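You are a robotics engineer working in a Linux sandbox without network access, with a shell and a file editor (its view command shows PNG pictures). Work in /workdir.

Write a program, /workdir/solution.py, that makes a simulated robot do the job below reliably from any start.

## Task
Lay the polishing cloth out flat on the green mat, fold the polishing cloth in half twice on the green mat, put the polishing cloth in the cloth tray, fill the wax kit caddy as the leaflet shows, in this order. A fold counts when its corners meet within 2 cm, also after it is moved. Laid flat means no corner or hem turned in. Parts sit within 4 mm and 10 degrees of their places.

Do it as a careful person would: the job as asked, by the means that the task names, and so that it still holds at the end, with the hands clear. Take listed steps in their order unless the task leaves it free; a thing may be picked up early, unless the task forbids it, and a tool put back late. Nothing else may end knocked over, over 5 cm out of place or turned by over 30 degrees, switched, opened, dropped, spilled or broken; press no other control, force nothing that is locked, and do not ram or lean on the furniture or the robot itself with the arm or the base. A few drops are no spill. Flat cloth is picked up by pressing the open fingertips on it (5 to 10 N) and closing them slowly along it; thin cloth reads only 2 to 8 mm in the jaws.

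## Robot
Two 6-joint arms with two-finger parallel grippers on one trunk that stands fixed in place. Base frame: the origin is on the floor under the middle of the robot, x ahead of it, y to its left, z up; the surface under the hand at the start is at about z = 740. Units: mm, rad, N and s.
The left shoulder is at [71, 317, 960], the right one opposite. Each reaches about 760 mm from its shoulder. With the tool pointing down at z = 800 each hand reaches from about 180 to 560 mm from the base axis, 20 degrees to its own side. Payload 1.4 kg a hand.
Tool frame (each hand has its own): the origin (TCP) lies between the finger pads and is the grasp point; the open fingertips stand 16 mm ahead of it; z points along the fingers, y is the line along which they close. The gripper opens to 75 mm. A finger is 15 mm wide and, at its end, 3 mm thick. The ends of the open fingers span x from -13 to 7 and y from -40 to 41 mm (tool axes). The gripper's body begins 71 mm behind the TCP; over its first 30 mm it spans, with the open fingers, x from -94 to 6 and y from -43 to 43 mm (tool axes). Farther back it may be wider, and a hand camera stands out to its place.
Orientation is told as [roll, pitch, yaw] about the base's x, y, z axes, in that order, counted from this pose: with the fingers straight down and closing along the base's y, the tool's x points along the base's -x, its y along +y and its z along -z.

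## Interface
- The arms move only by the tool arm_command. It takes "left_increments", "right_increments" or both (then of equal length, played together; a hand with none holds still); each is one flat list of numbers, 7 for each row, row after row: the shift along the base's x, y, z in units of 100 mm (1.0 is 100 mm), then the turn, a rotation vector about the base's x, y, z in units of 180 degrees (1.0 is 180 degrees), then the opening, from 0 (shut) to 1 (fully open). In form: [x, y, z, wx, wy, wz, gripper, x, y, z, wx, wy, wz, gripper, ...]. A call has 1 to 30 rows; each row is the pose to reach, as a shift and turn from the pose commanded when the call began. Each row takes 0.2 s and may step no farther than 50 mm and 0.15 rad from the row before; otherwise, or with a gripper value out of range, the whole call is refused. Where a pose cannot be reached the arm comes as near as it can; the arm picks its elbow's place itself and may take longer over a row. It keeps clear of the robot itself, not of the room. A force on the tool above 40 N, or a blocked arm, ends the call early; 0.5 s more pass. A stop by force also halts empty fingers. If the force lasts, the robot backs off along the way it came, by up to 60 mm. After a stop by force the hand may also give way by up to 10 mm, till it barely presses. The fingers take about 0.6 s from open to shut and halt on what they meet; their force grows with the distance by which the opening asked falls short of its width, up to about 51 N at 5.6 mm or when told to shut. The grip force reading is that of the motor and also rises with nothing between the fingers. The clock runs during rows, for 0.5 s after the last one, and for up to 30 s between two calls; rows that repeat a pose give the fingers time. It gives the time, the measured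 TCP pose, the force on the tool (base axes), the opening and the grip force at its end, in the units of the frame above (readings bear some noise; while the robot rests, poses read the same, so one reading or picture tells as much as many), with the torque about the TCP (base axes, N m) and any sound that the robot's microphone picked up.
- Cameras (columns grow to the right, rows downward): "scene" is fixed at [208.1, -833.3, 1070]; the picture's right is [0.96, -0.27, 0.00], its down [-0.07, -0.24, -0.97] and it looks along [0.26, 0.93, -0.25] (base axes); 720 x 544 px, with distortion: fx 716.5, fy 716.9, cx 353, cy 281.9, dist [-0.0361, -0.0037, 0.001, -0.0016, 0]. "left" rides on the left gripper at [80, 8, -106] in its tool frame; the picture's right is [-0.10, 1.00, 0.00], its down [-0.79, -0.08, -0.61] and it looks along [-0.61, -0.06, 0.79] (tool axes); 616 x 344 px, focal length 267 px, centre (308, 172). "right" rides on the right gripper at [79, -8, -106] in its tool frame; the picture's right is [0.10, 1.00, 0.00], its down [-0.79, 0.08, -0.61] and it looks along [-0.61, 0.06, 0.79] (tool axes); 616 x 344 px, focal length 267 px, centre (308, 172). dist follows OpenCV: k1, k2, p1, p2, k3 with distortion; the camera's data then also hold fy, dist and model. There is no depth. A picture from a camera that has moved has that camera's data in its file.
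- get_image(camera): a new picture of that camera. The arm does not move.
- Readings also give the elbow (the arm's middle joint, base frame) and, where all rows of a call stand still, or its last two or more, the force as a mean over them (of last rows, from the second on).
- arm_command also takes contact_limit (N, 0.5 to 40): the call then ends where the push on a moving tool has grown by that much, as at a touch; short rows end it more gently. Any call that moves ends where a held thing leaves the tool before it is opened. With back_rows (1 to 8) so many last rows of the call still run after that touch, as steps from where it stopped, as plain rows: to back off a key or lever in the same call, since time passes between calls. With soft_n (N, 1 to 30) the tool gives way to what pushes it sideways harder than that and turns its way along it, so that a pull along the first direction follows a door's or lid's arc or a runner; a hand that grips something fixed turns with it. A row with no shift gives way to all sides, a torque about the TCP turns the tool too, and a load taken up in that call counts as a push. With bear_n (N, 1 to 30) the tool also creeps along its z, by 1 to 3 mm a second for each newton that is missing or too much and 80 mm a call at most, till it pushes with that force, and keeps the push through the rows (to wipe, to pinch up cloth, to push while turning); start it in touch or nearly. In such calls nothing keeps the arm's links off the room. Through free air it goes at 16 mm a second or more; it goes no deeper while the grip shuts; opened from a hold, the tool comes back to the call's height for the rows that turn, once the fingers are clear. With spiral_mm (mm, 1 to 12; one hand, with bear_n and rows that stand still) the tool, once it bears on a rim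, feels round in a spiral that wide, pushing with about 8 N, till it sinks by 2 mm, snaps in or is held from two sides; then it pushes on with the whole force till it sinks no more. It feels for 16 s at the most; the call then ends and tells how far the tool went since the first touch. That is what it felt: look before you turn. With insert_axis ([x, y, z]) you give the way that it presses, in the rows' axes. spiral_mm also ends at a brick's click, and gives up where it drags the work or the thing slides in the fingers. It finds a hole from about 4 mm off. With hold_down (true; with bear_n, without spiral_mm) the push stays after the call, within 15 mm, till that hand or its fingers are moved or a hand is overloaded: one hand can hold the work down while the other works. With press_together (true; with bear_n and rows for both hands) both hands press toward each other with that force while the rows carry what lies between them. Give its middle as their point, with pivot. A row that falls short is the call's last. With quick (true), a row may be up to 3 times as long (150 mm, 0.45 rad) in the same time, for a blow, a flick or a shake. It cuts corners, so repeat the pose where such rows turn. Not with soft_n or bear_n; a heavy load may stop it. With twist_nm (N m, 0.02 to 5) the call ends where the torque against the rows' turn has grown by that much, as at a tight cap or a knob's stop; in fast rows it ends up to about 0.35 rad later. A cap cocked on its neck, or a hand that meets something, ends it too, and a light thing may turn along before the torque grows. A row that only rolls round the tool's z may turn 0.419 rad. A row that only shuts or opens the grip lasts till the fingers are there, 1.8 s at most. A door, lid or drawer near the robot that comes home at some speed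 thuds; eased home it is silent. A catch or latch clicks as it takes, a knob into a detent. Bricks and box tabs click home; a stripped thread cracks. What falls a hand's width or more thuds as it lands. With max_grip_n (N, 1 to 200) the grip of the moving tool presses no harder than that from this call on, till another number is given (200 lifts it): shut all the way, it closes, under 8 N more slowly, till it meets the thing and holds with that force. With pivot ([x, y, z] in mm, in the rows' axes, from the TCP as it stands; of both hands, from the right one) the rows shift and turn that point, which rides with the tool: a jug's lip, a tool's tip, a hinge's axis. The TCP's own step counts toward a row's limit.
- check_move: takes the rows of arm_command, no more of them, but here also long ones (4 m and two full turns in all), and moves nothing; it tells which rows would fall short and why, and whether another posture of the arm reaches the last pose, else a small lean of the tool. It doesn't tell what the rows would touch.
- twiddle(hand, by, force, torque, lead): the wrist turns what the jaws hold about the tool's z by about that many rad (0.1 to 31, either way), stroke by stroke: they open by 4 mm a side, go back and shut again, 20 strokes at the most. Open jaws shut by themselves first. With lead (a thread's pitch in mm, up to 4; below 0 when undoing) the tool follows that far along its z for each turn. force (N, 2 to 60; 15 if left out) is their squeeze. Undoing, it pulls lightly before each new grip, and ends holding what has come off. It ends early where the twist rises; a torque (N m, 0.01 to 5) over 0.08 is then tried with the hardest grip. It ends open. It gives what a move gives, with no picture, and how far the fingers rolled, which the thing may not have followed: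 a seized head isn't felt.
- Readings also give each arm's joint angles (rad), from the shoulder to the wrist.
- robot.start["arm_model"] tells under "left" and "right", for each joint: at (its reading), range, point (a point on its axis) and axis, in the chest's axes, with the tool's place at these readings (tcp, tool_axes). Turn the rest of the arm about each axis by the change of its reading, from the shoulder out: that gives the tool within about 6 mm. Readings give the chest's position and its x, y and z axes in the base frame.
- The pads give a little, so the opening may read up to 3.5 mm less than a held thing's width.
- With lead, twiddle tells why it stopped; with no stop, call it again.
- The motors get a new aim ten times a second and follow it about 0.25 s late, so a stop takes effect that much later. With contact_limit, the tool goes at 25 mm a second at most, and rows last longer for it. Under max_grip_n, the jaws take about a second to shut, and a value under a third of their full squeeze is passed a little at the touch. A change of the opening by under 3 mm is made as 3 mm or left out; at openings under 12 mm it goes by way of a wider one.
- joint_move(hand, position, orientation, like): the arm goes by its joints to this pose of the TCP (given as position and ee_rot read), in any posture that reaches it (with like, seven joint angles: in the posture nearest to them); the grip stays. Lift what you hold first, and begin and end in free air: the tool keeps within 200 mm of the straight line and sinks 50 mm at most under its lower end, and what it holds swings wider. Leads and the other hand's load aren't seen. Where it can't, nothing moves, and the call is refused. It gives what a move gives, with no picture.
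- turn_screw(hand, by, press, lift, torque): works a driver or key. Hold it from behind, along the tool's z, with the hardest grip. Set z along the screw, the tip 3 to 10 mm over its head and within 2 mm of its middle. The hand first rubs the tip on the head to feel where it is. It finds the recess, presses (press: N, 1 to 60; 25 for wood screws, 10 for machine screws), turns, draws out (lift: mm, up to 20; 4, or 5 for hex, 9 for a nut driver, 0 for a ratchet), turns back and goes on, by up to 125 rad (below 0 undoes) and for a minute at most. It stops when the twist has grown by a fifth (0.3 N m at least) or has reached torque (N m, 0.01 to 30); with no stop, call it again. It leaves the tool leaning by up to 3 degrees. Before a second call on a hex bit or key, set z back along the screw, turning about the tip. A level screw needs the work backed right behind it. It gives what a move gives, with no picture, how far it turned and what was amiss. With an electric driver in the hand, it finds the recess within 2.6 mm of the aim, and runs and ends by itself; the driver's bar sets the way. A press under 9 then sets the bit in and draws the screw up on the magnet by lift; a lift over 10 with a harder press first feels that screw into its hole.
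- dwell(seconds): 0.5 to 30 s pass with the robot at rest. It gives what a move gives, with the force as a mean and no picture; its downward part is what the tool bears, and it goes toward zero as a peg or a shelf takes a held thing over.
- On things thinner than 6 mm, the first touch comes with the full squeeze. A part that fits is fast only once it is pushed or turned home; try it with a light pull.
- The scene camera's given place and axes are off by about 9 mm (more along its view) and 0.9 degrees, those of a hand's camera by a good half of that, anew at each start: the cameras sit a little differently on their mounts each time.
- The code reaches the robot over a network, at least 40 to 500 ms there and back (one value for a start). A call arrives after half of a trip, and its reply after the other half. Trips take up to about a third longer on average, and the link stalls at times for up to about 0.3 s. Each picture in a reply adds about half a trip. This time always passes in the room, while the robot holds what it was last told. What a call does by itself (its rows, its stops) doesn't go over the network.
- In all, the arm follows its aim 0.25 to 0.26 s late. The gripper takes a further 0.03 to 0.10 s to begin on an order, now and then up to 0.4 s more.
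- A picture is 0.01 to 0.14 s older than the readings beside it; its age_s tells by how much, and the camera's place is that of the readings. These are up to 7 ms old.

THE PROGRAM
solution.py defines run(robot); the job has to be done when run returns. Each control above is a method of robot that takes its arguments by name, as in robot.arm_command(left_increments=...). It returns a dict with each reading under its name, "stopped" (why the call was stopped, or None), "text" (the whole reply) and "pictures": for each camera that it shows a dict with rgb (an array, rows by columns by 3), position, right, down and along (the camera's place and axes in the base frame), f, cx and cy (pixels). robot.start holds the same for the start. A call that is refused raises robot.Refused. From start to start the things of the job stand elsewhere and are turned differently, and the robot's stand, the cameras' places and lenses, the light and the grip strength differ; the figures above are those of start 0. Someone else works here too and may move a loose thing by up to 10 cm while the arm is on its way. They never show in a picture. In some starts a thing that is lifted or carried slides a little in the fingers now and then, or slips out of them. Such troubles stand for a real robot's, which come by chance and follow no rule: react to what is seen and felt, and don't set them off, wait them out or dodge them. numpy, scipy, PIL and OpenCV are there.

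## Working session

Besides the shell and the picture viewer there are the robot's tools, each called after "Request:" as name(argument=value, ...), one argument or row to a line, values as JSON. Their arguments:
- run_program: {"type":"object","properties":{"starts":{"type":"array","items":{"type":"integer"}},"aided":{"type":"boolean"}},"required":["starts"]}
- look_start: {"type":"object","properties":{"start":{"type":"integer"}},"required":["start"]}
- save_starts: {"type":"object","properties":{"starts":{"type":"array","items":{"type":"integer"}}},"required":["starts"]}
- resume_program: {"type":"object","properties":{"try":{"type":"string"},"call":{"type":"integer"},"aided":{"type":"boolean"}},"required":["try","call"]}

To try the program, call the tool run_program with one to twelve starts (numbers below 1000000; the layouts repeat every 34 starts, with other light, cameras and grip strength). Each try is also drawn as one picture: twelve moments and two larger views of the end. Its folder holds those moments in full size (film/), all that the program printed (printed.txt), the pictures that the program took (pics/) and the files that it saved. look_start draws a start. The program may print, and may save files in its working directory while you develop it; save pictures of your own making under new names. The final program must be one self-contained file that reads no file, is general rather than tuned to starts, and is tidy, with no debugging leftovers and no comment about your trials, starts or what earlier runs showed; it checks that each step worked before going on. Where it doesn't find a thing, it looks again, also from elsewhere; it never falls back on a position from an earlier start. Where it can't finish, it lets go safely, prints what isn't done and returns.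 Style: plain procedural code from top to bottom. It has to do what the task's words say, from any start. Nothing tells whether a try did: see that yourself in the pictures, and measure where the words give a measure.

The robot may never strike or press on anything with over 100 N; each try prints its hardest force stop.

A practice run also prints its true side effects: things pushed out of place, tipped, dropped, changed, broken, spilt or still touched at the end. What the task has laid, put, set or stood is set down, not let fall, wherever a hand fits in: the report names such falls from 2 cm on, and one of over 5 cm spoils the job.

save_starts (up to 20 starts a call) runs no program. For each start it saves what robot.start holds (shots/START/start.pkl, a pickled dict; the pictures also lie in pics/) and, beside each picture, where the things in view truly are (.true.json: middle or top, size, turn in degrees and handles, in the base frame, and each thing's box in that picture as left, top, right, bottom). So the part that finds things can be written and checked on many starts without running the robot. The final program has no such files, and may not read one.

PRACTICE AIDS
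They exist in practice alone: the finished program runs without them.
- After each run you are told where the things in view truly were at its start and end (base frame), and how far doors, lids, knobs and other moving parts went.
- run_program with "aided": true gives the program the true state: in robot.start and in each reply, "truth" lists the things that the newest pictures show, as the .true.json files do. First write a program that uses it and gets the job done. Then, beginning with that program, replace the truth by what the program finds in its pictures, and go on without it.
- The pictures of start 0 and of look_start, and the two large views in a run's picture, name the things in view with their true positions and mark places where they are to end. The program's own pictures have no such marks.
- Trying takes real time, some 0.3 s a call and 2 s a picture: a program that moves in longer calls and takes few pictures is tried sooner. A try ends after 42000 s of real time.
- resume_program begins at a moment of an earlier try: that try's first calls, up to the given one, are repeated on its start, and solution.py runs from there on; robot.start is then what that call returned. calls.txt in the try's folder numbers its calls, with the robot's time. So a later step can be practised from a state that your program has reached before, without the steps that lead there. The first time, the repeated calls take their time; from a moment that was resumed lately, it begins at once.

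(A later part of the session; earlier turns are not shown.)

```bash
cd /workdir; cat src/p8_kit.py
```

```text
# ---------------------------------------------------------------- filling the caddy

GRIP_POINT = np.array([-2.0, 0.0, 8.0])
HOVER, LIFT = 60.0, 54.0


def onto(first, second):
    """The least turn that takes one direction to another."""
    return spun(unit(np.cross(first, second)) * np.arccos(np.clip(first @ second, -1, 1)))


def grip_costs(name, positions, axes, moves, least):
    """What it costs to hold these poses, each drawn back along the tool, raised and opened as the moves say."""
    cost = np.zeros(len(axes))
    for back, rise, opening in moves:
        q = motor_angles("left", positions - back * axes[..., 2] + rise * UP, axes)
        spare, gap = slack(q), np.full(len(q), -99.0)
        usable = (spare > 0) & np.isfinite(cost)
        gap[usable] = clearance("left", q[usable], opening, (name,))
        cost += np.where(gap > least, (np.maximum(16 - gap, 0) / 5) ** 2 + 4 * np.maximum(3 - gap, 0) + (np.maximum(0.12 - spare, 0) / 0.1) ** 2, np.inf)
    return cost + np.nan_to_num(q[:, 4] ** 2 + 0.2 * q[:, 5] ** 2)


def loose_opening(name):
    return max(KIT[name]["grip"][1], 24) + 9.0


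def best_seat(name, foot, axis):
    """How to set a part into its hole when its foot and axis lie so in the tool's frame.

    Gives the cost, the tool's axes, and how deep the hand can take the foot between the other parts.
    """
    level = tool_turn(0.0, np.arctan2(-axis[0], -axis[2]))
    axes, options = turn(2, np.arange(0, 360, 7.5) * DEG) @ onto(level @ axis, UP) @ level, []
    for short in (0.0, 8.0, 15.0):
        cost = grip_costs(name, at_height(hole_of(name), HOLE_FLOOR) - axes @ foot, axes,
                          [(0, rise, loose_opening(name)) for rise in (short, (short + LIFT) / 2, LIFT)], -5)
        options.append((cost.min() + 0.6 * short, axes[np.argmin(cost)], HOLE_FLOOR + short))
        if cost.min() < 5:
            break
    return min(options, key=lambda option: option[0])


def best_grip(name):
    """The pose in which to take a part so that it can also be set into its hole; or None."""
    part, (height, width, _) = state["parts"][name], KIT[name]["grip"]
    options, opening = [], min(width + 22, FULL_OPENING)
    moves = (0, 0, opening), (HOVER / 2, 0, opening), (HOVER, 0, opening), (0, LIFT, width)
    for least in (2, -10):
        for tilt in np.arange(-35, 81, 7) * DEG:
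            axes = onto(UP, part["axis"]) @ tool_turn(np.arange(0, 360, 10) * DEG, tilt)
            positions = part["foot"] + height * part["axis"] - axes @ GRIP_POINT
            cost, axis = grip_costs(name, positions, axes, moves, least), tool_turn(0.0, tilt)[2]
            if np.isfinite(cost.min()):
                total = cost.min() + best_seat(name, GRIP_POINT - height * axis, axis)[0] + ((tilt - 8 * DEG) / (20 * DEG)) ** 2
                options.append((total, positions[np.argmin(cost)], axes[np.argmin(cost)]))
        total, position, axes = min(options, key=lambda option: option[0], default=(np.inf, None, None))
        log("GRIP", name, "cost %.1f" % total, None if axes is None else ("tilt", int(np.arcsin(-axes[:, 0] @ part["axis"]) / DEG), "clear", int(clearance("left", motor_angles("left", position, axes), width + 22, (name,)))))  #DEV
        if np.isfinite(total):
            return position, axes
    return None


def in_jaws(name):
    return abs(jaw_width("left") - KIT[name]["grip"][1]) < 8


def take_part(name):
    """Go over a part, look where it is now, grip it and lift it. Gives its foot and axis in the tool's frame; or None."""
    height, width, force = KIT[name]["grip"]
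    opening = min(width + 22, FULL_OPENING)
    for _ in range(3):
        grip, part = best_grip(name), state["parts"][name]
        if grip is None or not travel("left", motor_angles("left", grip[0] - HOVER * grip[1][:, 2], grip[1]), opening):
            return None
        foot, axis, match = fit_part([look("left")], name, part["foot"], part["axis"], 6 * np.eye(3)[:2], free_turns(part["axis"], 0.06))
        log("SEEN", name, "match %.2f" % match, "shift", foot - part["foot"])  #DEV
        if match < 0.45:
            if name != BRUSH or length(part["foot"][:2] - hole_of(name)) > 15:
                return None
            foot, axis = part["foot"], part["axis"]  # In its hole the brush has just been seen better from the sides.
        note_part(name, foot, axis)
        if length(foot - part["foot"]) < 7:
            break
    axes = onto(part["axis"], axis) @ grip[1]
    position = foot + height * axis - axes @ GRIP_POINT
    slide("left", position - 25 * axes[:, 2], axes, 18)
    slide("left", position, axes, 10)
    settle(["left"])
    reached, reached_axes = tool_pose("left")
    held_foot, held_axis = (foot - reached) @ reached_axes * (1, 0, 1), axis @ reached_axes
    play({}, {"left": 0.0}, rest=5, max_grip_n=force)
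    log("GRIPPED", name, "width", jaw_width("left"), "force", state["reading"]["left_grip_force"], "off", (reached - position) @ axes)  #DEV
    state["load"]["left"], state["carried"] = (KIT[name]["weight"], held_foot + 0.45 * height * held_axis), name
    if in_jaws(name) and slide("left", position + LIFT * (axis if axis[2] > 0.7 else UP), axes, 14) and in_jaws(name):
        return see_held(look("left"), name, held_foot, held_axis)
    state["load"].clear()
    play({}, {"left": opening}, rest=2)
    slide("left", goal_pose("left")[0] - HOVER * axes[:, 2] * (goal_pose("left")[0][2] < position[2] + 20))
    return None


def held_points(name, foot, axis):
    """Points on a held part, in the tool's frame."""
    rim = at_height(heading(np.arange(8) * np.pi / 4), 0) @ onto(UP, axis).T
    radius, top = max(band[0] for band in KIT[name]["bands"]), KIT[name]["grip"][0]
    return np.vstack([foot + height * axis + radius * rim for height in np.arange(0, top, 25)] + [foot])


def see_held(view, name, foot, axis):
    """How a held part lies in the tool's frame now, for it may have slid in the fingers."""
    tool = view["axes"] @ camera_pose("left", np.zeros(3), np.eye(3))[1].T
    position, ahead = view["place"] - camera_pose("left", np.zeros(3), tool)[0], np.cross((0, 1, 0), axis)
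    if "pad" in name:  # The fingers squeeze a pad out of round, so the rays are stretched by as much.
        stretch = np.eye(3) + np.clip(22 / max(view["opening"], 1) - 1, 0, 0.5) * np.outer(tool[:, 1], tool[:, 1])
        view = dict(view, place=position + stretch @ (view["place"] - position), axes=stretch @ view["axes"], shares=colour_shares(view))

    def fit(along, scale):
        swing = 0.05 if name == BRUSH and scale == 1 else scale  # The brush is too light to swing in the fingers.
        seen_foot, seen_axis, match = fit_part([view], name, position + tool @ foot, tool @ axis,
                                               np.array([along * axis, 2 * swing * ahead, (0, 1, 0)]) @ tool.T,
                                               np.array([(0, 3 * swing, 0), ahead]) @ tool.T * DEG)
        log("HELD", name, "match %.2f" % match, "foot shift", (seen_foot - position) @ tool - foot, "along %.1f" % (((seen_foot - position) @ tool - foot) @ axis), "turn", np.cross(axis, seen_axis @ tool) / DEG)  #DEV
        return (seen_foot - position) @ tool, seen_axis @ tool, match

    for scale in (1, 3):
        seen = fit(3 * scale, scale)
        if seen[2] > 0.55:
            if "pad" not in name or length(seen[0] - foot) > 6:
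                foot, axis, _ = seen if abs((seen[0] - foot) @ axis) > 5 else fit(0.1, scale)
            break
    note_part(name, position + tool @ foot, tool @ axis)
    return foot, axis


def foot_place(foot):
    position, axes = tool_pose("left")
    return position + axes @ foot


def leant_rows(axes, foot, spots, leans):
    """Postures that hold a part's foot at these spots while its top leans by these level vectors."""
    turned = spun(np.cross(UP, at_height(leans, 0))) @ axes
    return motor_angles("left", spots - turned @ foot, turned)


def best_lean(name, axes, foot, axis, tried):
    """Which way, and how far, a part can lean over its hole; ways that have been tried are avoided."""
    ways, shares = combinations(np.arange(24) * 15 * DEG, np.array([1, 0.75, 0.5, 0.3]))
    leans = np.clip(3.8 / KIT[name]["hole"][2], 11 * DEG, 20 * DEG) * shares[:, None] * heading(ways)
    q = leant_rows(axes, foot, at_height(hole_of(name), CADDY_TOP - 4), np.vstack([leans, [0, 0]]))
    position, tool = true_pose("left", q)
    load = position[:, None] + held_points(name, foot, axis) @ np.swapaxes(tool, 1, 2)
    gap = np.fmin(clearance("left", q, KIT[name]["grip"][1], (name,)), room_distance(load, (name, "caddy")).min(1))
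    cost = 4 * (1 - shares) + np.maximum(min(6, gap[-1]) - gap[:-1], 0) + 100 * (slack(q[:-1]) < 0.025) + 0.5 * np.abs(heading(ways) @ axes[:2, 0])
    return leans[np.argmin(cost + sum(1.5 * np.maximum(heading(ways) @ unit(lean) + 0.3, 0) for lean in tried))]


def sink_part(name, axes, foot, lean, lowest):
    """Dip the low edge of a leaning part into its hole, slide it to the wall, set it upright and lower it.

    The arm only pushes lightly, so that the hole can guide the foot. Tells whether it has come down.
    """
    hole, way = hole_of(name), unit(lean)

    def follow(stops, counts, trim):
        """Each stop gives the foot's shift along and across the lean, its height, the share of the lean, and the push forward and down."""
        along, aside, z, share, forward, down = between(np.array(stops, float), np.interp(np.arange(sum(counts)) + 1, np.cumsum((0,) + counts), np.arange(len(stops)))).T
        q = leant_rows(axes, foot, at_height(hole + np.outer(along, way) + np.outer(aside, across(way)), z), np.outer(share, lean))
        done = not np.isnan(q).any() and play({"left": q + trim + yielding("left", q, at_height(np.outer(forward, way), -down), foot)})
        log("SINK", name, "foot", to_local("caddy", foot_place(foot)) - KIT[name]["hole"][:2], "z %.1f" % foot_place(foot)[2], "lean", lean / DEG)  #DEV
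        return done

    over = (-4.5, 0, CADDY_TOP + KIT[name]["hole"][2] * length(lean) + 6, 1, 0, 0)
    if not follow([(0, 0, HOLE_FLOOR + LIFT, 0, 0, 0), over], (5,), 0):
        return False
    trim, entered = 0.7 * (state["goal"]["left"] - read_angles("left")), (0, 0, CADDY_TOP - 7, 0, 0, 1.6)
    touch = CADDY_TOP - 1
    stops = [over, (-4.5, 0, touch, 1, 0, 0), (-4.5, 0, touch, 1, 0, 1.3), (-4.5, 3, touch, 1, 0, 1.3), (-4, -3, touch, 1, 0, 1.3),
             (-3, 0, touch, 1, 0.4, 1.3), (3, 0, touch - 2, 1, 1.1, 1.3), (2, 0, touch - 4, 0, 0.6, 1.3), entered]
    if not follow(stops, (3, 1, 1, 2, 1, 4, 5, 2), trim) or foot_place(foot)[2] > CADDY_TOP - 5:
        return False
    down = (0, 0, lowest, 0, 0, 1.5 * (lowest == HOLE_FLOOR))
    if follow([entered, down], (4,), trim) and foot_place(foot)[2] > lowest + 4:
        follow([down] + [(0, 0, lowest, share, 0, 2.0) for share in (0.3, -0.3, 0)], (2, 3, 2), trim)
    return foot_place(foot)[2] < max(CADDY_TOP - 11, lowest + 3)


def release_part(name, position, axes):
    """Stop pushing, open the fingers as far as there is room, and draw the hand up to a pose."""
    q, loose = read_angles("left"), loose_opening(name)
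    opening = max([loose] + [width for width in (loose + 5, loose + 10) if clearance("left", q, width, (name,)) > 3])
    state["load"].clear()
    play({"left": q}, {"left": [0.0, opening]}, rest=3)
    rows = line_rows("left", q, goal_pose("left")[0] + 24 * UP, goal_pose("left")[1], 12)
    play({"left": np.vstack([rows, line_rows("left", rows[-1], position, axes, 15)])})


def balance_brush(view, axes, grip):
    """Bring the point at which the brush is held right over its hole, so that it stays upright on its narrow foot."""
    register_on_caddy(view)
    log("BALANCE off", to_local("caddy", foot_place(grip)) - KIT[BRUSH]["hole"][:2], "z", foot_place(grip)[2], "turn", turn_between(axes, tool_pose("left")[1]) / DEG)  #DEV
    over = at_height(hole_of(BRUSH), foot_place(grip)[2] - 0.5)
    play({"left": np.linspace(read_angles("left"), motor_angles("left", over - axes @ grip, axes), 4)[1:]})
    settle(["left"], 1.0, 3)
    log("BALANCE then", to_local("caddy", foot_place(grip)) - KIT[BRUSH]["hole"][:2], "z", foot_place(grip)[2], "turn", turn_between(axes, tool_pose("left")[1]) / DEG)  #DEV
    look("left")  #DEV


def seat_part(name, foot, axis):
    """Carry a held part over its hole, look at both, set it in and let go; if it won't go in, it is still held.

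    The camera tells least well how far ahead the foot is, so further tries search along that line.
    """
    trusted, tried = False, []
    for _ in range(10):
        cost, axes, lowest = best_seat(name, foot, axis)
        over = leant_rows(axes, foot, at_height(hole_of(name), HOLE_FLOOR + LIFT), np.zeros(2))
        if not np.isfinite(cost) or not travel("left", over, 0.0, (name,), 30, held_points(name, foot, axis)) or not in_jaws(name):
            return False
        view = look("left")
        foot, seen_axis = see_held(view, name, foot, axis)
        axes, axis = onto(axes @ seen_axis, UP) @ axes, seen_axis
        if not register_on_caddy(view) and not trusted:
            trusted = look_for_caddy(name, foot, axis)
            continue
        guess = foot + (0, -7, 7, 0, -14, 14)[len(tried) % 6] * np.cross((0, 1, 0), axis)
        tried.append(best_lean(name, axes, guess, axis, tried))
        above = at_height(hole_of(name), HOLE_FLOOR + LIFT) - axes @ guess
        if sink_part(name, axes, guess, tried[-1], lowest):
            state["seated"].append(name)
            view = look("left")
            low = foot_place(see_held(view, name, foot, axis)[0] + guess - foot)
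            log("LOW", name, low[:2] - hole_of(name), low[2])  #DEV
            if low[2] < max(CADDY_TOP - 6, lowest + 4) and length(low[:2] - hole_of(name)) < 14:
                if name == BRUSH:
                    balance_brush(view, axes, foot + KIT[name]["grip"][0] * axis)
                release_part(name, above, axes)
                note_caddy()
                return True
            state["seated"].remove(name)
        if not in_jaws(name):
            return False
        slide("left", above, axes, 12)
    return False


def stand_aside(name, foot, axis):
    """Stand a held part on a free spot of the table and let go of it."""
    spots = table_grid((-120, 0), (241, 601), 60).reshape(-1, 2)
    spots = at_height(from_local("mat", spots), np.where(np.all(np.abs(spots) < MAT_HALF, 1), MAT_Z, TABLE_Z))
    spots = spots[room_distance(spots + 20 * UP, (name,)) > 45]
    level = tool_turn(0.0, np.arctan2(-axis[0], -axis[2]))
    for spot in sorted(spots, key=lambda spot: length(spot - foot_place(foot))):
        axes = turn(2, np.arange(0, 360, 15) * DEG) @ onto(level @ axis, UP) @ level
        cost = grip_costs(name, spot - axes @ foot, axes, [(0, rise, loose_opening(name)) for rise in (0, 50)], 8)
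        axes = axes[np.argmin(cost)]
        if np.isfinite(cost.min()) and travel("left", leant_rows(axes, foot, spot + 50 * UP, np.zeros(2)), 0.0, (name,), 30,
                                              held_points(name, foot, axis)):
            slide("left", spot - 2 * UP - axes @ foot, axes, 8)
            release_part(name, spot + 50 * UP - axes @ foot, axes)
            note_part(name, spot)
            return
    raise GiveUp("the %s could not be set down" % name)


def look_for_caddy(name, foot, axis):
    """Look at the caddy from high up, with a part in the hand, and search for it if it has been moved."""
    views, points = [], at_height(from_local("caddy", box_corners(CADDY_HALF, CADDY_TOP)[:, :2]), CADDY_TOP)
    state["floor"] = 1030.0
    for wish in ((-150, 0, 400), (-80, 120, 400), (-80, -120, 400)):
        q = viewpoint("left", points, points.mean(0) + wish, jaw_width("left"), (name,))
        if q is not None and travel("left", q, 0.0, (name,), 30, held_points(name, foot, axis)):
            views.append(look("left"))
            see_held(views[-1], name, foot, axis)
            if register_on_caddy(views[-1]) or find_caddy(views):
                return True
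    return False


def is_seated(name, within):
    """Whether pictures, from where the hand is and if in doubt from the sides, show a part upright on the floor of its hole.

    The brush has room to stand off the middle or to topple, so it takes two pictures, and its place is noted if it does so.
    """
    views = []
    for wish in (None, (-190, 0, 280), (-60, 190, 280), (-60, -190, 280)):
        floor = at_height(hole_of(name), HOLE_FLOOR)
        state["floor"] = 930.0
        view = look("left") if wish is None else look_from("left", floor + box_corners((50, 50), 850) - TABLE_Z * UP, floor + wish, FULL_OPENING)
        if not (register_on_caddy(view) or (find_caddy([view]) if wish else name != BRUSH)):
            continue
        floor, views = at_height(hole_of(name), HOLE_FLOOR), views[-1:] + [view]
        if name == BRUSH and len(views) < 2:
            continue
        for shown in [views] if name == BRUSH or len(views) < 2 else [views, [view]]:
            foot, _, match = fit_part(shown, name, floor, UP, np.diag([1.5, 1.5, 6.0]))
            log("SEATED", name, "match %.2f" % match, "off", foot - floor)  #DEV
            upright = match > 0.45 and abs(foot[2] - floor[2]) < 7
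            if upright and length(foot[:2] - floor[:2]) < within:
                return True
        if name == BRUSH and upright:
            note_part(name, at_height(foot, HOLE_FLOOR))
        if name == BRUSH and (upright or find_leaning_brush(views)):
            break
    else:
        del state["parts"][name]
    state["seated"].remove(name)
    return False


def put_in(name):
    """Set one part into its hole. If it is not where it was, it is searched for again."""
    near = from_local("mat", KIT_MIDDLE)
    for number in range(8):
        if name not in state["parts"] and survey_kit([name], False, near, np.array([150, 150]), True):
            if survey_kit([name], False, from_local("mat", KIT_MIDDLE), KIT_HALF, True):
                continue
        near, held = state["parts"][name]["foot"][:2], take_part(name)
        log("TAKEN", name, held is not None)  #DEV
        if held is not None and seat_part(name, *held):
            if is_seated(name, 6.0 if name != BRUSH else 3.3 if number < 4 else 4.0):
                return
            near = hole_of(name)
        elif held is not None and in_jaws(name):
            stand_aside(name, *see_held(look("left"), name, *held))
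        else:
            log("FAILED", name, state.pop("stopped", None), jaw_width("left"))  #DEV
            state["load"].clear()
            del state["parts"][name]
            near = (near + goal_pose("left")[0][:2]) / 2
    raise GiveUp("the %s is not in the caddy" % name)


def fill_caddy():
    """Set the parts into their holes in the leaflet's order; the brush is looked at again at the end, as it topples easily."""
    park("right")
    if "caddy" in survey_kit(KIT, True, from_local("mat", KIT_MIDDLE), KIT_HALF) and "caddy" not in state["fixtures"]:
        raise GiveUp("the caddy was not found")
    for name in KIT:
        put_in(name)
    if not is_seated(BRUSH, 4.0):
        put_in(BRUSH)
```

```bash
cd /workdir; for s in 15 18; do echo "== $s"; grep -n -i -E "brush|BALANCE|REGIS|MISSING|GiveUp|not in" runs/037_start$s/log.txt | cut -c1-200 | head -50; done
```

```text
== 15
48:  47.0   109    part detailing brush [(0.71, [262.0, 232.0], 744, 1.0)]
75:  65.8   155 MISSING []
277: 321.6  1790 ACT brush [array([167.7, 127.6]), array([ 171.4, -171.2])] {'left': array([13.5, 15.8]), 'right': array([ 11.5, -17.4])} [(-14, 0), (90, 0)]
318: 360.6  1939 ACT brush [array([-74.2, 153. ]), array([ -91.6, -164. ])] {'left': array([-32.8,   8.8]), 'right': array([-14.4,  -6.6])} [(-75, 0), (-60, -12)]
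359: 395.3  2081 ACT brush [array([-91.4, 154.4]), array([ -99. , -163.6])] {'left': array([-15.4,   7.5]), 'right': array([-7.2, -6.7])} [(-75, 0), (-60, -12)]
619: 689.6  3935    part detailing brush [(0.71, [263.0, 232.0], 744, 1.0)]
634: 696.0  3952 MISSING []
747: 780.2  4229 GRIP detailing brush cost 1.8 ('tilt', 35, 'clear', 77)
750: 783.3  4238 SEEN detailing brush match 0.88 shift [1.2 0.  0. ]
756: 790.4  4259 GRIPPED detailing brush width 23.4 force 32.1 off [ 1.9 -1.8  1.7]
759: 791.9  4265 HELD detailing brush match 0.81 foot shift [-4.2  2.8 -5.6] along 7.0 turn [-1.  -0.1  0.7]
760: 791.9  4265 TAKEN detailing brush True
762: 794.5  4275   picture 148 left MB 330 ('BRUSH', [1.6, 1.9], [801.0, 927.0], 'tilt', 1)
763: 794.5  4275 HELD detailing brush match 0.81 foot shift [-0.1  0.1  0.4] along -0.3 turn [-0.2 -0.1  0.1]
764: 794.5  4276 HELD detailing brush match 0.83 foot shift [-0. -0.  0.] along -0.0 turn [ 0.1 -0.1 -0.1]
766: 799.4  4294   picture 149 left MB 330 ('BRUSH', [11.9, -36.3], [955.0, 1065.0], 'tilt', 48)
767: 799.4  4295 HELD detailing brush match 0.78 foot shift [-0.1  0.1  0.4] along -0.3 turn [ 0.1 -0.1 -0.1]
768: 799.4  4295 HELD detailing brush match 0.79 foot shift [-0.   0.2  0. ] along -0.0 turn [-0.1 -0.   0.1]
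773: 804.1  4313   picture 150 left MB 330 ('BRUSH', [1.6, 0.9], [801.0, 927.0], 'tilt', 1)
774: 804.1  4313 HELD detailing brush match 0.81 foot shift [-0.   0.   0.6] along -0.4 turn [-0.1 -0.2  0.1]
775: 804.1  4313 HELD detailing brush match 0.83 foot shift [ 0. -0. -0.] along -0.0 turn [ 0.  0. -0.]
777: 806.4  4320 SINK detailing brush foot [-3.7  3.8] z 781.5 lean [ 10.  -17.3]
779: 810.9  4340 SINK detailing brush foot [-2.  -3.4] z 751.2 lean [ 10.  -17.3]
781: 812.3  4346 SINK detailing brush foot [4.2 0. ] z 750.1 lean [ 10.  -17.3]
782: 812.3  4348   picture 151 left MB 330 ('BRUSH', [3.7, 0.1], [748.0, 873.0], 'tilt', 1)
783: 812.3  4348 HELD detailing brush match 0.83 foot shift [0.5 0.8 0.9] along -1.1 turn [-0.1 -0.   0.1]
784: 812.3  4348 HELD detailing brush match 0.80 foot shift [ 0.1  1.  -0. ] along -0.1 turn [-0.2  0.   0.2]
785: 812.3  4348 LOW detailing brush [3.6 0.4] 750.0748349380738
786: 812.3  4348 BALANCE off [ 3.5 -0.7] z 865.1332659674746 turn [ 0.3 -0.4  0. ]
791: 816.7  4366 BALANCE then [-1.1  0.4] z 865.413260020737 turn [-0.2  0.1  0.2]
792: 816.7  4367   picture 152 left MB 330 ('BRUSH', [-2.4, 1.6], [748.0, 874.0], 'tilt', 2)
795: 821.5  4381   picture 153 left MB 330 ('BRUSH', [-3.3, 0.5], [748.0, 873.0], 'tilt', 0)
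797: 825.6  4392   picture 154 left MB 330 ('BRUSH', [-3.3, 0.5], [748.0, 873.0], 'tilt', 0)
802: 827.6  4398   picture 155 left MB 330 ('BRUSH', [-3.3, 0.5], [748.0, 873.0], 'tilt', 0)
806: 827.6  4399 SEATED detailing brush match 0.87 off [-3.1  0.6  2.5]
809: 834.1  4418   picture 156 left MB 330 ('BRUSH', [-3.3, 0.5], [748.0, 873.0], 'tilt', 0)
816: 840.9  4441   picture 157 left MB 330 ('BRUSH', [-3.3, 0.5], [748.0, 873.0], 'tilt', 0)
821: 844.7  4459   picture 158 left MB 330 ('BRUSH', [-3.3, 0.5], [748.0, 873.0], 'tilt', 0)
833: 852.8  4494   picture 159 left MB 330 ('BRUSH', [-3.3, 0.5], [748.0, 873.0], 'tilt', 0)
839: 857.8  4510   picture 160 left MB 330 ('BRUSH', [-3.3, 0.5], [748.0, 873.0], 'tilt', 0)
846: 864.6  4531   picture 161 left MB 330 ('BRUSH', [-3.3, 0.5], [748.0, 873.0], 'tilt', 0)
853: 873.5  4561   picture 162 left MB 330 ('BRUSH', [-3.3, 0.5], [748.0, 873.0], 'tilt', 0)
857: 878.7  4583   picture 163 left MB 330 ('BRUSH', [-3.3, 0.5], [748.0, 873.0], 'tilt', 0)
868: 886.8  4615   picture 164 left MB 330 ('BRUSH', [-3.3, 0.5], [748.0, 873.0], 'tilt', 0)
873: 891.7  4633   picture 165 left MB 330 ('BRUSH', [-3.3, 0.5], [748.0, 873.0], 'tilt', 0)
880: 896.7  4647   picture 166 left MB 330 ('BRUSH', [-3.3, 0.5], [748.0, 873.0], 'tilt', 0)
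887: 904.5  4672   picture 167 left MB 330 ('BRUSH', [-3.3, 0.5], [748.0, 873.0], 'tilt', 0)
891: 910.4  4697   picture 168 left MB 330 ('BRUSH', [-3.3, 0.5], [748.0, 873.0], 'tilt', 0)
894: 916.4  4721   picture 169 left MB 330 ('BRUSH', [-3.3, 0.5], [748.0, 873.0], 'tilt', 0)
900: 922.4  4746   picture 170 left MB 330 ('BRUSH', [-3.3, 0.5], [748.0, 873.0], 'tilt', 0)
== 18
49:  50.5   113    part detailing brush [(0.87, [219.0, 237.0], 744, 1.0), (0.87, [219.0, 237.0], 744, 1.0)]
62:  55.5   126 MISSING []
265: 305.2  1818 ACT brush [array([147.5, 151.3]), array([ 144.7, -159.1])] {'left': array([22.1, 10.8]), 'right': array([ 22.1, -10.8])} [(-30, 12), (-60, 0)]
338: 377.3  2103 ACT brush [array([157.8, 155.1]), array([ 142.6, -151.8])] {'left': array([16. , 11.5]), 'right': array([ 14.7, -13.1])} [(-30, 12), (74, 0)]
586: 665.5  3869 ACT brush [array([-77. , 154.9]), array([-124.5, -161.3])] {'left': array([-66.4,   9.4]), 'right': array([-25.5,  -4.9])} [(-75, 0), (74, 0)]
625: 705.1  4016 GIVEUP the cloth could not be laid flat
637: 721.4  4050    part detailing brush [(0.76, [220.0, 236.0], 744, 1.0), (0.69, [220.0, 236.0], 744, 1.0)]
660: 741.4  4100 MISSING []
830: 875.5  4597 GRIP detailing brush cost 1.8 ('tilt', 35, 'clear', 77)
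833: 878.3  4604 SEEN detailing brush match 0.86 shift [2.3 2.2 0. ]
838: 884.7  4621 GRIPPED detailing brush width 22.2 force 35.7 off [ 0.9 -0.3  0.6]
841: 886.1  4628 HELD detailing brush match 0.91 foot shift [0.9 1.7 1.4] along -1.6 turn [-0.4 -0.   0.3]
842: 886.1  4628 HELD detailing brush match 0.87 foot shift [0.1 1.8 0. ] along -0.1 turn [-0.5 -0.   0.3]
843: 886.1  4628 TAKEN detailing brush True
845: 888.7  4638   picture 135 left MB 298 ('BRUSH', [-5.9, -1.2], [806.0, 932.0], 'tilt', 0)
846: 888.7  4638 HELD detailing brush match 0.91 foot shift [ 1.1 -0.1  1.4] along -1.8 turn [ 0.2  0.  -0.1]
847: 888.7  4639 HELD detailing brush match 0.86 foot shift [ 0.1 -0.  -0. ] along -0.0 turn [ 0.  0. -0.]
850: 893.4  4656 HELD detailing brush match 0.90 foot shift [1.  0.  1.5] along -1.8 turn [-0.2 -0.   0.2]
851: 893.4  4656 HELD detailing brush match 0.86 foot shift [ 0. -0. -0.] along 0.0 turn [-0.2 -0.   0.2]
856: 898.0  4674   picture 137 left MB 298 ('BRUSH', [-6.5, -2.5], [804.0, 929.0], 'tilt', 0)
857: 898.0  4674 HELD detailing brush match 0.90 foot shift [ 1.  -0.1  1.5] along -1.8 turn [ 0.2 -0.  -0.1]
858: 898.0  4675 HELD detailing brush match 0.86 foot shift [ 0.  0. -0.] along -0.0 turn [ 0.  0. -0.]
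860: 900.5  4682 SINK detailing brush foot [ 1.6 -3.5] z 780.5 lean [-5.2 19.3]
862: 904.9  4701 SINK detailing brush foot [ 0.1 -1.2] z 757.7 lean [-5.2 19.3]
864: 906.4  4708 SINK detailing brush foot [ 0.2 -1.2] z 749.0 lean [-5.2 19.3]
865: 906.4  4710   picture 138 left MB 298 ('BRUSH', [-4.0, -3.8], [748.0, 873.0], 'tilt', 1)
866: 906.4  4710 HELD detailing brush match 0.89 foot shift [ 1.1 -0.7  1.3] along -1.7 turn [ 0.4  0.1 -0.3]
867: 906.4  4710 HELD detailing brush match 0.83 foot shift [ 0.3 -0.1 -0.1] along -0.0 turn [-0.   0.1  0. ]
868: 906.4  4710 LOW detailing brush [-0.4 -1.4] 748.9159514085536
869: 906.4  4710 BALANCE off [ 0.  -0.3] z 863.9574267540565 turn [-0.5  0.1 -0.2]
874: 910.8  4727 BALANCE then [0.2 0.6] z 863.9409619395703 turn [ 0.2 -0.3 -0. ]
875: 910.8  4728   picture 139 left MB 298 ('BRUSH', [-4.6, -1.9], [748.0, 873.0], 'tilt', 0)
878: 915.3  4744   picture 140 left MB 298 ('BRUSH', [-2.7, -1.2], [748.0, 873.0], 'tilt', 0)
880: 917.4  4750   picture 141 left MB 298 ('BRUSH', [-2.7, -1.2], [748.0, 873.0], 'tilt', 0)
885: 920.7  4760   picture 142 left MB 298 ('BRUSH', [-2.7, -1.2], [748.0, 873.0], 'tilt', 0)
889: 920.7  4761 SEATED detailing brush match 0.85 off [-3.  -0.   1.2]
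892: 926.3  4777   picture 143 left MB 298 ('BRUSH', [-2.7, -1.2], [748.0, 873.0], 'tilt', 0)
900: 933.9  4803   picture 144 left MB 298 ('BRUSH', [-2.7, -1.2], [748.0, 873.0], 'tilt', 0)
905: 937.2  4816   picture 145 left MB 298 ('BRUSH', [-2.7, -1.2], [748.0, 873.0], 'tilt', 0)
917: 945.3  4849   picture 146 left MB 298 ('BRUSH', [-2.7, -1.2], [748.0, 873.0], 'tilt', 0)
923: 950.0  4863   picture 147 left MB 298 ('BRUSH', [-2.7, -1.2], [748.0, 873.0], 'tilt', 0)
930: 956.8  4882   picture 148 left MB 298 ('BRUSH', [-2.7, -1.2], [748.0, 873.0], 'tilt', 0)
937: 964.2  4906   picture 149 left MB 298 ('BRUSH', [-2.7, -1.2], [748.0, 873.0], 'tilt', 0)
941: 968.8  4923   picture 150 left MB 298 ('BRUSH', [-2.7, -1.2], [748.0, 873.0], 'tilt', 0)
952: 977.8  4957   picture 151 left MB 298 ('BRUSH', [-2.4, -2.2], [748.0, 873.0], 'tilt', 0)
963: 985.9  4986   picture 152 left MB 298 ('BRUSH', [-2.7, -1.2], [748.0, 873.0], 'tilt', 0)
968: 991.0  5001   picture 153 left MB 298 ('BRUSH', [-2.7, -1.2], [748.0, 873.0], 'tilt', 0)
975: 996.5  5014   picture 154 left MB 298 ('BRUSH', [-2.7, -1.2], [748.0, 873.0], 'tilt', 0)
983:1004.9  5037   picture 155 left MB 298 ('BRUSH', [-2.7, -1.2], [748.0, 873.0], 'tilt', 0)
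987:1009.1  5052   picture 156 left MB 298 ('BRUSH', [-2.7, -1.2], [748.0, 873.0], 'tilt', 0)
```

```bash
cd /workdir; grep -n "^def \|^[A-Z_, ]* = " src/p7_kit_sight.py; sed -n '/^def survey_kit/,$p' src/p7_kit_sight.py; sed -n '/^def register_on_caddy/,/^def /p' src/p7_kit_sight.py
```

```text
4:PALETTE = {"wood": [(0, 0, 0), (0, 0, -0.5)], "brown": [(0.14, 0.09, -0.25), (0.15, 0.08, -1.05)],
13:KIT = {
30:BRUSH = "detailing brush"
31:SEARCH_ORDER = ("polish bottle", "glass rinse bottle", BRUSH, "car wax tin", "tire gel bottle", "waxing pad", "buffing pad")
32:CADDY_HALF, CADDY_TOP, HOLE_FLOOR, STAND_FLOOR = np.array([115.0, 66.0]), 770.0, 748.0, 744.0
33:TABLE_FRONT, TABLE_LEFT = -195.0, 675.0  # How far from the mat's middle a part can stand on the table.
34:KIT_MIDDLE, KIT_HALF = np.array([65.0, 380.0]), np.array([240.0, 260.0])  # The table beside the mat.
35:TRAY_HALF, TRAY_TOP = np.array([128.0, 113.0]), 768.0
38:def colour_shares(view):
59:def best_fit(score, spread, rounds=9, count=60):
70:def colour_peaks(views, colour, z, radius, count):
84:def box_corners(half, top):
88:def find_solid(views, colours, corners, places, yaws):
115:def find_tray(views):
122:def find_leaflet(views):
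134:def under_leaflet(point):
140:def bands_of(name):
146:def band_gaps(place, ways, name, feet, axes):
160:def behind_parts(view, ways, ignore=()):
169:def part_patch(view, name, foot, axis, margin, most):
190:def fit_part(views, name, foot, axis, shifts, turns=(), most=1500, pivot=None):
223:def note_part(name, foot, axis=UP):
229:def astray_poses(views, name):
244:def free_turns(axis, angle):
250:def find_leaning_brush(views):
262:def find_part(views, name, fallen=False):
285:def caddy_outline(view):
301:def caddy_edges(view, reach):
318:def register_on_caddy(view, least=0.43, reach=6):
337:def hole_of(name):
341:def note_caddy():
348:def find_caddy(views):
366:def survey_kit(names, caddy, middle, half, fallen=False):
393:def survey_room(views):
407:def survey_tray():
def survey_kit(names, caddy, middle, half, fallen=False):
    """Look over a patch of the table till these parts, and the caddy if asked for, are found. Gives what is still missing."""
    points = middle + table_grid(-half, half + 1, 40).reshape(-1, 2)
    views, shown, missing = [], np.zeros(len(points)), [name for name in SEARCH_ORDER if name in names] + ["caddy"] * caddy
    state["floor"], state["hints"] = 960.0, {}
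    for number in range(11):
        hinted = [name for name in missing if name in state["hints"] and number % 2]
        if hinted:
            hint = state["hints"].pop(hinted[number // 2 % len(hinted)])
            wanted, places = hint + table_grid((-30, -30), (31, 31), 30).reshape(-1, 2), hint + 230 * heading(np.arange(7) * 0.9)
            wish = at_height(places[np.argsort(np.abs(length(places - SHOULDER["left"][:2]) - 330))[number // 2 % 3]], 1060)
        else:
            wanted = points[shown == shown.min()]
            wanted = wanted[length(wanted - wanted[np.argmax(length(wanted - middle))]) < 380]
            wish = at_height(wanted.mean(0) + 110 * heading(np.pi + 2.4 * (number // 3)), 1170)
        views = views[-4:] + [look_from("left", np.vstack([at_height(wanted, z) for z in (TABLE_Z, 840)]), wish, FULL_OPENING)]
        register_on_mat(views[-1])
        shown += (sees(views[-1], at_height(points, TABLE_Z)) & sees(views[-1], at_height(points, 840))) + 0.3 * (length(points[:, None] - wanted).min(1) == 0)
        if np.mean(shown >= 1) > 0.85 or number >= 3:
            missing = [name for name in missing if not (find_caddy(views) if name == "caddy" else find_part(views, name, fallen))]
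            missing = [name for name in missing if name not in hinted or not find_part(views[-1:], name, fallen)]
        if not missing:
            break
    log("MISSING", missing)  #DEV
    return missing


def survey_room(views):
    """Find the leaflet, the tray and the kit, so that the arms can keep clear of them."""
    behind = at_height(from_local("mat", table_grid((250, -250), (351, 251), 100).reshape(-1, 2)), 870)
    for back in (0, 80, 160):
        if find_leaflet(views):
            break
        views.append(look_from(near_hand(), behind, mat_points()[8] + (-100 - back, 0, 420), FULL_OPENING))
    else:
        raise GiveUp("the leaflet was not found")
    survey_tray()
    park("right")
    survey_kit(KIT, True, from_local("mat", KIT_MIDDLE), KIT_HALF)


def survey_tray():
    views, middle = [], at_height(from_local("mat", (0, -355)), TRAY_TOP)
    for reach, back in ((140, 60), (200, 130), (260, 0)):
        views.append(look_from("right", middle + box_corners((reach, reach), TRAY_TOP) * (1, 1, 0), middle + (-back, 0, 420), FULL_OPENING))
        register_on_mat(views[-1])
        if find_tray(views):
            return
    raise GiveUp("the cloth tray was not found")

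def register_on_caddy(view, least=0.43, reach=6):
    """Correct a picture's camera and the caddy's place by the caddy's edges. Tells whether they are where they were expected."""
    kept = state["estimate"].copy(), state["doubt"].copy(), view["place"], view["axes"]
    for reach, gates in ((reach, (reach, reach / 2)), (2.5, (2.5, 1.2))):
        points, pixels, normals, _ = caddy_edges(view, reach)
        local = at_height(to_local("caddy", points), points[:, 2])
        state["estimate"], state["doubt"], view["place"], view["axes"] = kept[0].copy(), kept[1].copy(), *kept[2:]
        points = at_height(from_local("caddy", local[:, :2]), local[:, 2])
        if not register(view, "caddy", lambda moved: np.sum((project(moved, points) - pixels) * normals, 1), (8, *gates)):
            break
    else:
        log("    caddy share %.2f" % caddy_edges(view, 1)[3])  #DEV
        if caddy_edges(view, 1)[3] > least:
            note_caddy()
            return True
    state["estimate"], state["doubt"], view["place"], view["axes"] = kept
    return False


def hole_of(name):
```

```bash
cd /workdir; sed -n 793,860p runs/037_start15/log.txt | cut -c1-170; sed -n '/^def astray_poses/,/^def caddy_outline/p' src/p7_kit_sight.py; sed -n 1,36p src/p7_kit_sight.py
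```

```text
 819.8  4374   left 9 rows to [575.4 527.7 861.9] off [-0.5  1.  -0.5] F [0.6, 0.2, -1.1] w 43.2  
 821.5  4380   left 5 rows to [576.2 527.7 913.1] off [-2.   0.4 -8.1] F [-7.3, -3.1, -3.3] w 43.2  
 821.5  4381   picture 153 left MB 330 ('BRUSH', [-3.3, 0.5], [748.0, 873.0], 'tilt', 0)
 825.6  4391   left 15 rows to [484.4 498.9 936. ] off [-0.8  1.5 -3.4] F [6.6, 3.2, -1.0] w 74.9  
 825.6  4392   picture 154 left MB 330 ('BRUSH', [-3.3, 0.5], [748.0, 873.0], 'tilt', 0)
 825.6  4392     caddy points 138 of 138 rms 0.29 surprise 1.6 shift [ 0.3  0.8 -0.5] turn [ 0.1 -0.  -0.1]
 825.6  4392     caddy points 139 of 139 rms 0.26 surprise 1.6 shift [ 0.2  0.8 -0.5] turn [ 0.1 -0.  -0.1]
 825.6  4392     caddy share 0.79
 827.6  4397   left 4 rows to [544.2 576.8 974.1] off [-1.  -0.1  1.9] F [-5.7, -4.8, -2.6] w 74.9  
 827.6  4398   picture 155 left MB 330 ('BRUSH', [-3.3, 0.5], [748.0, 873.0], 'tilt', 0)
 827.6  4399     caddy points 80 of 80 rms 0.34 surprise 1.3 shift [ 0.3  1.1 -0. ] turn [-0.1 -0.1 -0. ]
 827.6  4399     caddy points 79 of 80 rms 0.28 surprise 0.9 shift [0.2 0.6 0.1] turn [ 0.  -0.1  0. ]
 827.6  4399     caddy share 0.90
 827.6  4399 SEATED detailing brush match 0.87 off [-3.1  0.6  2.5]
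 827.6  4400 GRIP car wax tin cost 4.0 ('tilt', -21, 'clear', 12)
 834.1  4417   left 22 rows to [224.  408.1 846.2] off [-1.3  0.1  0.7] F [0.8, 1.2, 3.3] w 74.9  
 834.1  4418   picture 156 left MB 330 ('BRUSH', [-3.3, 0.5], [748.0, 873.0], 'tilt', 0)
 834.1  4418 SEEN car wax tin match 0.81 shift [1.8 0.9 0. ]
 835.6  4422   left 2 rows to [213.4 406.8 813.5] off [-0.4 -0.4  0.3] F [0.6, -0.5, 1.3] w 74.9  
 836.8  4425   left 3 rows to [204.5 405.3 790.2] off [-0.5 -0.6  0.1] F [-0.5, -1.7, 2.6] w 74.9  
 839.4  4434   left 6 rows to [204.5 405.3 790.2] off [-3.  -0.3 -0.6] F [-0.9, -0.3, 1.7] w 54.7  
 839.4  4434 GRIPPED car wax tin width 54.7 force 26.2 off [ 0.6 -0.5  0.1]
 840.9  4440   left 4 rows to [204.5 405.3 844.2] off [ 0.3  0.3 -1.8] F [1.2, 1.2, -3.5] w 54.7  
 840.9  4441   picture 157 left MB 330 ('BRUSH', [-3.3, 0.5], [748.0, 873.0], 'tilt', 0)
 840.9  4441 HELD car wax tin match 0.86 foot shift [-3.8  1.3 -2. ] along 0.5 turn [-1.  -3.3 -0.3]
 840.9  4441 HELD car wax tin match 0.87 foot shift [-4.5  0.9 -1.8] along 0.1 turn [-0.6 -3.8 -0.2]
 840.9  4441 TAKEN car wax tin True
 844.7  4458   left 13 rows to [414.3 489.6 852.4] off [ 0.8 -1.   0.5] F [-8.7, -2.4, -1.0] w 54.7  
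 844.7  4459   picture 158 left MB 330 ('BRUSH', [-3.3, 0.5], [748.0, 873.0], 'tilt', 0)
 844.7  4459 HELD car wax tin match 0.90 foot shift [ 2.5  0.2 -1.1] along 2.0 turn [-0.   1.6 -0. ]
 844.7  4459 HELD car wax tin match 0.89 foot shift [1.8 0.5 0.7] along 0.0 turn [-0.7  2.  -0.4]
 844.7  4459     caddy points 70 of 70 rms 0.19 surprise 1.1 shift [-0.3  0.2 -0.7] turn [ 0.   0.  -0.1]
 844.7  4459     caddy points 69 of 70 rms 0.21 surprise 1.0 shift [-0.4  0.1 -0.6] turn [ 0.1  0.  -0.1]
 844.7  4459     caddy share 0.96
 846.9  4467   left 5 rows to [419.  492.1 830.8] off [ 0.9 -1.5  2.4] F [-7.3, -2.2, -1.5] w 54.7  
 846.9  4467 SINK car wax tin foot [-2.2 -4. ] z 783.7 lean [9.5 5.5]
 851.3  4488   left 19 rows to [413.9 487.7 806.7] off [-0.8  0.2 -5.7] F [3.2, 2.2, -2.8] w 54.7  
 851.3  4488 SINK car wax tin foot [-1.6 -2.7] z 750.7 lean [9.5 5.5]
 852.8  4493   left 4 rows to [413.8 487.8 792. ] off [0.4 0.6 5.3] F [1.5, 0.6, 3.1] w 54.7  
 852.8  4493 SINK car wax tin foot [ 0.  -1.9] z 747.0 lean [9.5 5.5]
 852.8  4494   picture 159 left MB 330 ('BRUSH', [-3.3, 0.5], [748.0, 873.0], 'tilt', 0)
 852.8  4494 HELD car wax tin match 0.87 foot shift [ 0.7  0.1 -2. ] along 2.1 turn [-0.1 -0.4 -0. ]
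 852.8  4494 HELD car wax tin match 0.88 foot shift [-4.2  0.3 -2.1] along 0.3 turn [-0.1 -6.4  0.2]
 852.8  4494 LOW car wax tin [ 2.5 -5.7] 747.3647843999744
 855.9  4504   left 9 rows to [414.4 487.8 797.1] off [-0.3  0.6  0.5] F [3.2, 1.2, 0.2] w 74.6  
 857.8  4509   left 6 rows to [414.6 489.5 852.3] off [-2.1 -1.7 -5.2] F [0.1, 0.5, -2.2] w 74.6  
 857.8  4510   picture 160 left MB 330 ('BRUSH', [-3.3, 0.5], [748.0, 873.0], 'tilt', 0)
 857.8  4511     caddy points 66 of 66 rms 0.18 surprise 1.6 shift [-0.5  0.5 -0.7] turn [ 0.1 -0.1 -0. ]
 857.8  4511     caddy points 63 of 63 rms 0.18 surprise 1.3 shift [-0.4  0.5 -0.6] turn [ 0.1 -0.  -0. ]
 857.8  4511     caddy share 0.84
 857.8  4511 SEATED car wax tin match 0.88 off [-1.3 -0.7  4.4]
 857.8  4512 GRIP buffing pad cost 0.1 ('tilt', 14, 'clear', 32)
 864.6  4529   left 22 rows to [193.4 545.6 853.5] off [-0.4  0.8 -0.3] F [0.5, 0.2, 1.4] w 44.5  
 864.6  4531   picture 161 left MB 330 ('BRUSH', [-3.3, 0.5], [748.0, 873.0], 'tilt', 0)
 864.6  4531 SEEN buffing pad match 0.89 shift [1.2 2.6 0. ]
 866.0  4535   left 2 rows to [198.8 555.6 819.5] off [-0.9  0.1 -0.3] F [-0.1, 0.2, 3.1] w 44.5  
 867.3  4538   left 3 rows to [201.8 560.8 795.3] off [-0.7  0.7  0.2] F [-0.9, -1.8, 2.2] w 44.5  
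 871.3  4551   left 6 rows to [201.8 560.8 795.3] off [-0.8  0.2 -1.2] F [-0.4, -0.9, 0.4] w 16.6  
 871.3  4551 GRIPPED buffing pad width 16.6 force 16.5 off [-0.3  1.  -0.2]
 873.5  4560   left 4 rows to [201.8 560.8 849.3] off [-1.4 -0.6 -0.7] F [2.1, 2.7, -2.3] w 16.6  
 873.5  4561   picture 162 left MB 330 ('BRUSH', [-3.3, 0.5], [748.0, 873.0], 'tilt', 0)
 873.5  4561 HELD buffing pad match 0.84 foot shift [-3.4 -0.2  2.5] along -1.6 turn [-0.  -4.4 -0. ]
 873.5  4561 TAKEN buffing pad True
 878.7  4581   left 16 rows to [489.6 479.5 857.5] off [ 0.2 -0.1  1.7] F [-9.1, -3.6, -1.9] w 16.6  
 878.7  4583   picture 163 left MB 330 ('BRUSH', [-3.3, 0.5], [748.0, 873.0], 'tilt', 0)
 878.7  4583 HELD buffing pad match 0.71 foot shift [-1.6 -1.3 -0.8] along 1.1 turn [ 0.1 -2.5 -0. ]
 878.7  4583     caddy points 62 of 62 rms 0.76 surprise 3.7 shift [0.9 0.2 1.5] turn [-0.4  0.4  0.1]
 878.7  4583     caddy points 52 of 62 rms 0.40 surprise 0.9 shift [ 0.4 -0.2 -0.1] turn [ 0.   0.1 -0.1]
def astray_poses(views, name):
    """Guesses for a part that has fallen: on the caddy, in its hole, jammed in its mouth, or lying."""
    radius, low, high, colour = KIT[name]["bands"][0]
    middle, widest = (low + high) / 2, max(band[0] for band in KIT[name]["bands"])
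    poses = [(at_height(xy, CADDY_TOP), UP) for xy in colour_peaks(views, colour, CADDY_TOP + middle, radius, 4)
             if box_distance(at_height(xy, CADDY_TOP), state["fixtures"]["caddy"]) < 5]
    ways = at_height(heading(np.arange(6) * np.pi / 3), 0)
    poses += [(at_height(hole_of(name), HOLE_FLOOR), UP)]
    poses += [(at_height(hole_of(name), CADDY_TOP - 8), unit(UP + 0.35 * way)) for way in ways if name != BRUSH]
    for rest in (TABLE_Z, CADDY_TOP - 5):
        poses += [(at_height(xy, rest + widest) - middle * way, way) for xy in colour_peaks(views, colour, rest + widest, radius, 3) for way in ways
                  if (box_distance(at_height(xy, CADDY_TOP), state["fixtures"]["caddy"]) < 5) == (rest > TABLE_Z)]
    return poses


def free_turns(axis, angle):
    """The turns by which the guess of a part that does not stand upright may be off."""
    sideways = unit(np.cross(UP, axis))
    return [] if axis[2] == 1 else [angle * np.cross(axis, sideways), angle * sideways * max(axis[2], 0.3)]


def find_leaning_brush(views):
    """The brush's foot is so narrow that it can topple in its hole. Tells whether the pictures show it so."""
    fits = [fit_part(views, BRUSH, at_height(hole_of(BRUSH), HOLE_FLOOR + 8) - 8 * axis, axis, 1.5 * np.eye(3)[:2], free_turns(axis, 0.07), 500, 8)
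            for axis in unit(UP + 0.47 * at_height(heading(np.arange(10) * np.pi / 5), 0))]
    foot, axis, match = max(fits, key=lambda fit: fit[2] - (fit[1][2] < np.cos(33 * DEG)))
    log("   leaning brush", "match %.2f" % match, "lean %.1f" % (np.arccos(axis[2]) / DEG), to_local("caddy", foot + 62.5 * axis) - KIT[BRUSH]["hole"][:2])  #DEV
    if match > 0.45 and np.cos(33 * DEG) < axis[2] < np.cos(10 * DEG):
        note_part(BRUSH, foot, axis)
        return True
    return False


def find_part(views, name, fallen=False):
    """Search the pictures for a part that stands on the table, or that may have fallen. A doubtful find is kept as a hint."""
    radius, low, high, colour = KIT[name]["bands"][0]
    rest, middle = STAND_FLOOR if name == BRUSH else TABLE_Z, (low + high) / 2
    state["parts"].pop(name, None)
    if name == BRUSH and fallen and find_leaning_brush(views):
        return True
    if name == "buffing pad" and "waxing pad" not in state["parts"]:
        return False  # From above the pads look alike, so the pink one has to be known first.
    poses = [(at_height(xy, rest), UP) for xy in colour_peaks(views, colour, rest + middle, radius, 8 if colour == "grey" else 4)]
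    fits = [fit_part(views, name, foot, axis, 12 * np.eye(3)[:2], free_turns(axis, 0.25), 400)
            for foot, axis in poses + (astray_poses(views, name) if fallen else [])]
    fits = [(match - 0.05 * (axis[2] < 1), foot, axis) for foot, axis, match in fits if not under_leaflet(foot + middle * axis)
            and all(part_distance(foot + middle * axis, other, part["foot"], part["axis"]) > 5 for other, part in state["parts"].items())]
    log("   part", name, [(round(float(match), 2), to_local("mat", foot).round().tolist(), int(foot[2]), round(float(axis[2]), 2)) for match, foot, axis in sorted(fits, key=lambda fit: -fit[0])[:3]])  #DEV
    match, foot, axis = max(fits, key=lambda fit: fit[0], default=(-1, None, None))
    if match > 0.45:
        note_part(name, foot, axis)
    elif match > -0.3:
        state["hints"][name] = foot[:2]
    return match > 0.45


def caddy_outline(view):
# ---------------------------------------------------------------- seeing the wax kit, the tray and the leaflet

# Tones are log red/green, log green/blue and log brightness, counted from those of the table's wood.
PALETTE = {"wood": [(0, 0, 0), (0, 0, -0.5)], "brown": [(0.14, 0.09, -0.25), (0.15, 0.08, -1.05)],
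           "grey": [(-0.15, -0.31, -0.8), (-0.11, -0.25, -0.25), (-0.07, -0.2, -1.2)], "white": [(-0.17, -0.32, 0.3)],
           "green": [(-0.31, -0.26, -0.46)], "teal": [(-0.55, -0.2, -0.4), (-0.3, -0.02, -0.4)],
           "red": [(0.85, -0.16, -0.5), (0.52, -0.1, -0.5)], "pink": [(0.62, -0.5, -0.64), (0.36, -0.38, -0.7)],
           "purple": [(0.33, -1.17, -0.45), (0.22, -0.85, -0.4)], "yellow": [(0.02, 0.36, 0), (0.1, 0.72, -0.6)],
           "blue": [(-0.47, -0.69, -0.2)], "orange": [(0.4, 0.31, -0.28), (0.33, 0.1, -0.1)]}

# The parts in the leaflet's order. hole: x, y and radius in the caddy; grip: the height, width and force with which it
# is held; weight in N; bands: radius, lower and upper end and colour of each cylinder, the most telling one first.
KIT = {
    "polish bottle": {"hole": (-80.0, 30.0, 22.0), "grip": (109, 24, 40), "weight": 1.6,
                      "bands": [(21, 22, 88, "red"), (16, 88, 97, "red"), (12, 97, 115, "grey"), (21, 0, 22, "red")]},
    "glass rinse bottle": {"hole": (-20.0, 30.0, 20.0), "grip": (104, 24, 40), "weight": 1.2,
                           "bands": [(19, 22, 84, "teal"), (15, 84, 93, "teal"), (12, 93, 110, "white"), (19, 0, 22, "teal")]},
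    "tire gel bottle": {"hole": (38.0, 30.0, 18.0), "grip": (95, 24, 40), "weight": 0.9,
                        "bands": [(12, 85, 100, "yellow"), (17, 22, 77, "grey"), (14, 77, 85, "grey"), (17, 0, 22, "grey")]},
    "detailing brush": {"hole": (88.0, 30.0, 10.2), "grip": (115, 24, 40), "weight": 0.2,
                        "bands": [(9, 26, 55, "purple"), (8.6, 55, 67, "purple"), (8.1, 67, 78, "purple"), (9.1, 78, 100, "purple"),
                                  (8.9, 100, 106, None), (10.2, 106, 112, None), (11.4, 112, 119, None), (12.6, 119, 125, None),
                                  (8.2, 0, 26, "purple")]},
    "car wax tin": {"hole": (-74.0, -28.0, 28.0), "grip": (42, 56, 30), "weight": 0.8,
                    "bands": [(27, 0, 36, "yellow"), (28, 36, 46, "yellow")]},
    "buffing pad": {"hole": (4.0, -28.0, 24.0), "grip": (48, 21, 20), "weight": 0.1,
                    "bands": [(23, 0, 26, "grey"), (22.5, 26, 30, "grey"), (11, 30, 55, "grey")]},
    "waxing pad": {"hole": (76.0, -28.0, 24.0), "grip": (48, 21, 20), "weight": 0.1,
                   "bands": [(23, 0, 26, "pink"), (22.5, 26, 30, "grey"), (11, 30, 55, "grey")]}}
BRUSH = "detailing brush"
SEARCH_ORDER = ("polish bottle", "glass rinse bottle", BRUSH, "car wax tin", "tire gel bottle", "waxing pad", "buffing pad")
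CADDY_HALF, CADDY_TOP, HOLE_FLOOR, STAND_FLOOR = np.array([115.0, 66.0]), 770.0, 748.0, 744.0
TABLE_FRONT, TABLE_LEFT = -195.0, 675.0  # How far from the mat's middle a part can stand on the table.
KIT_MIDDLE, KIT_HALF = np.array([65.0, 380.0]), np.array([240.0, 260.0])  # The table beside the mat.
TRAY_HALF, TRAY_TOP = np.array([128.0, 113.0]), 768.0
```

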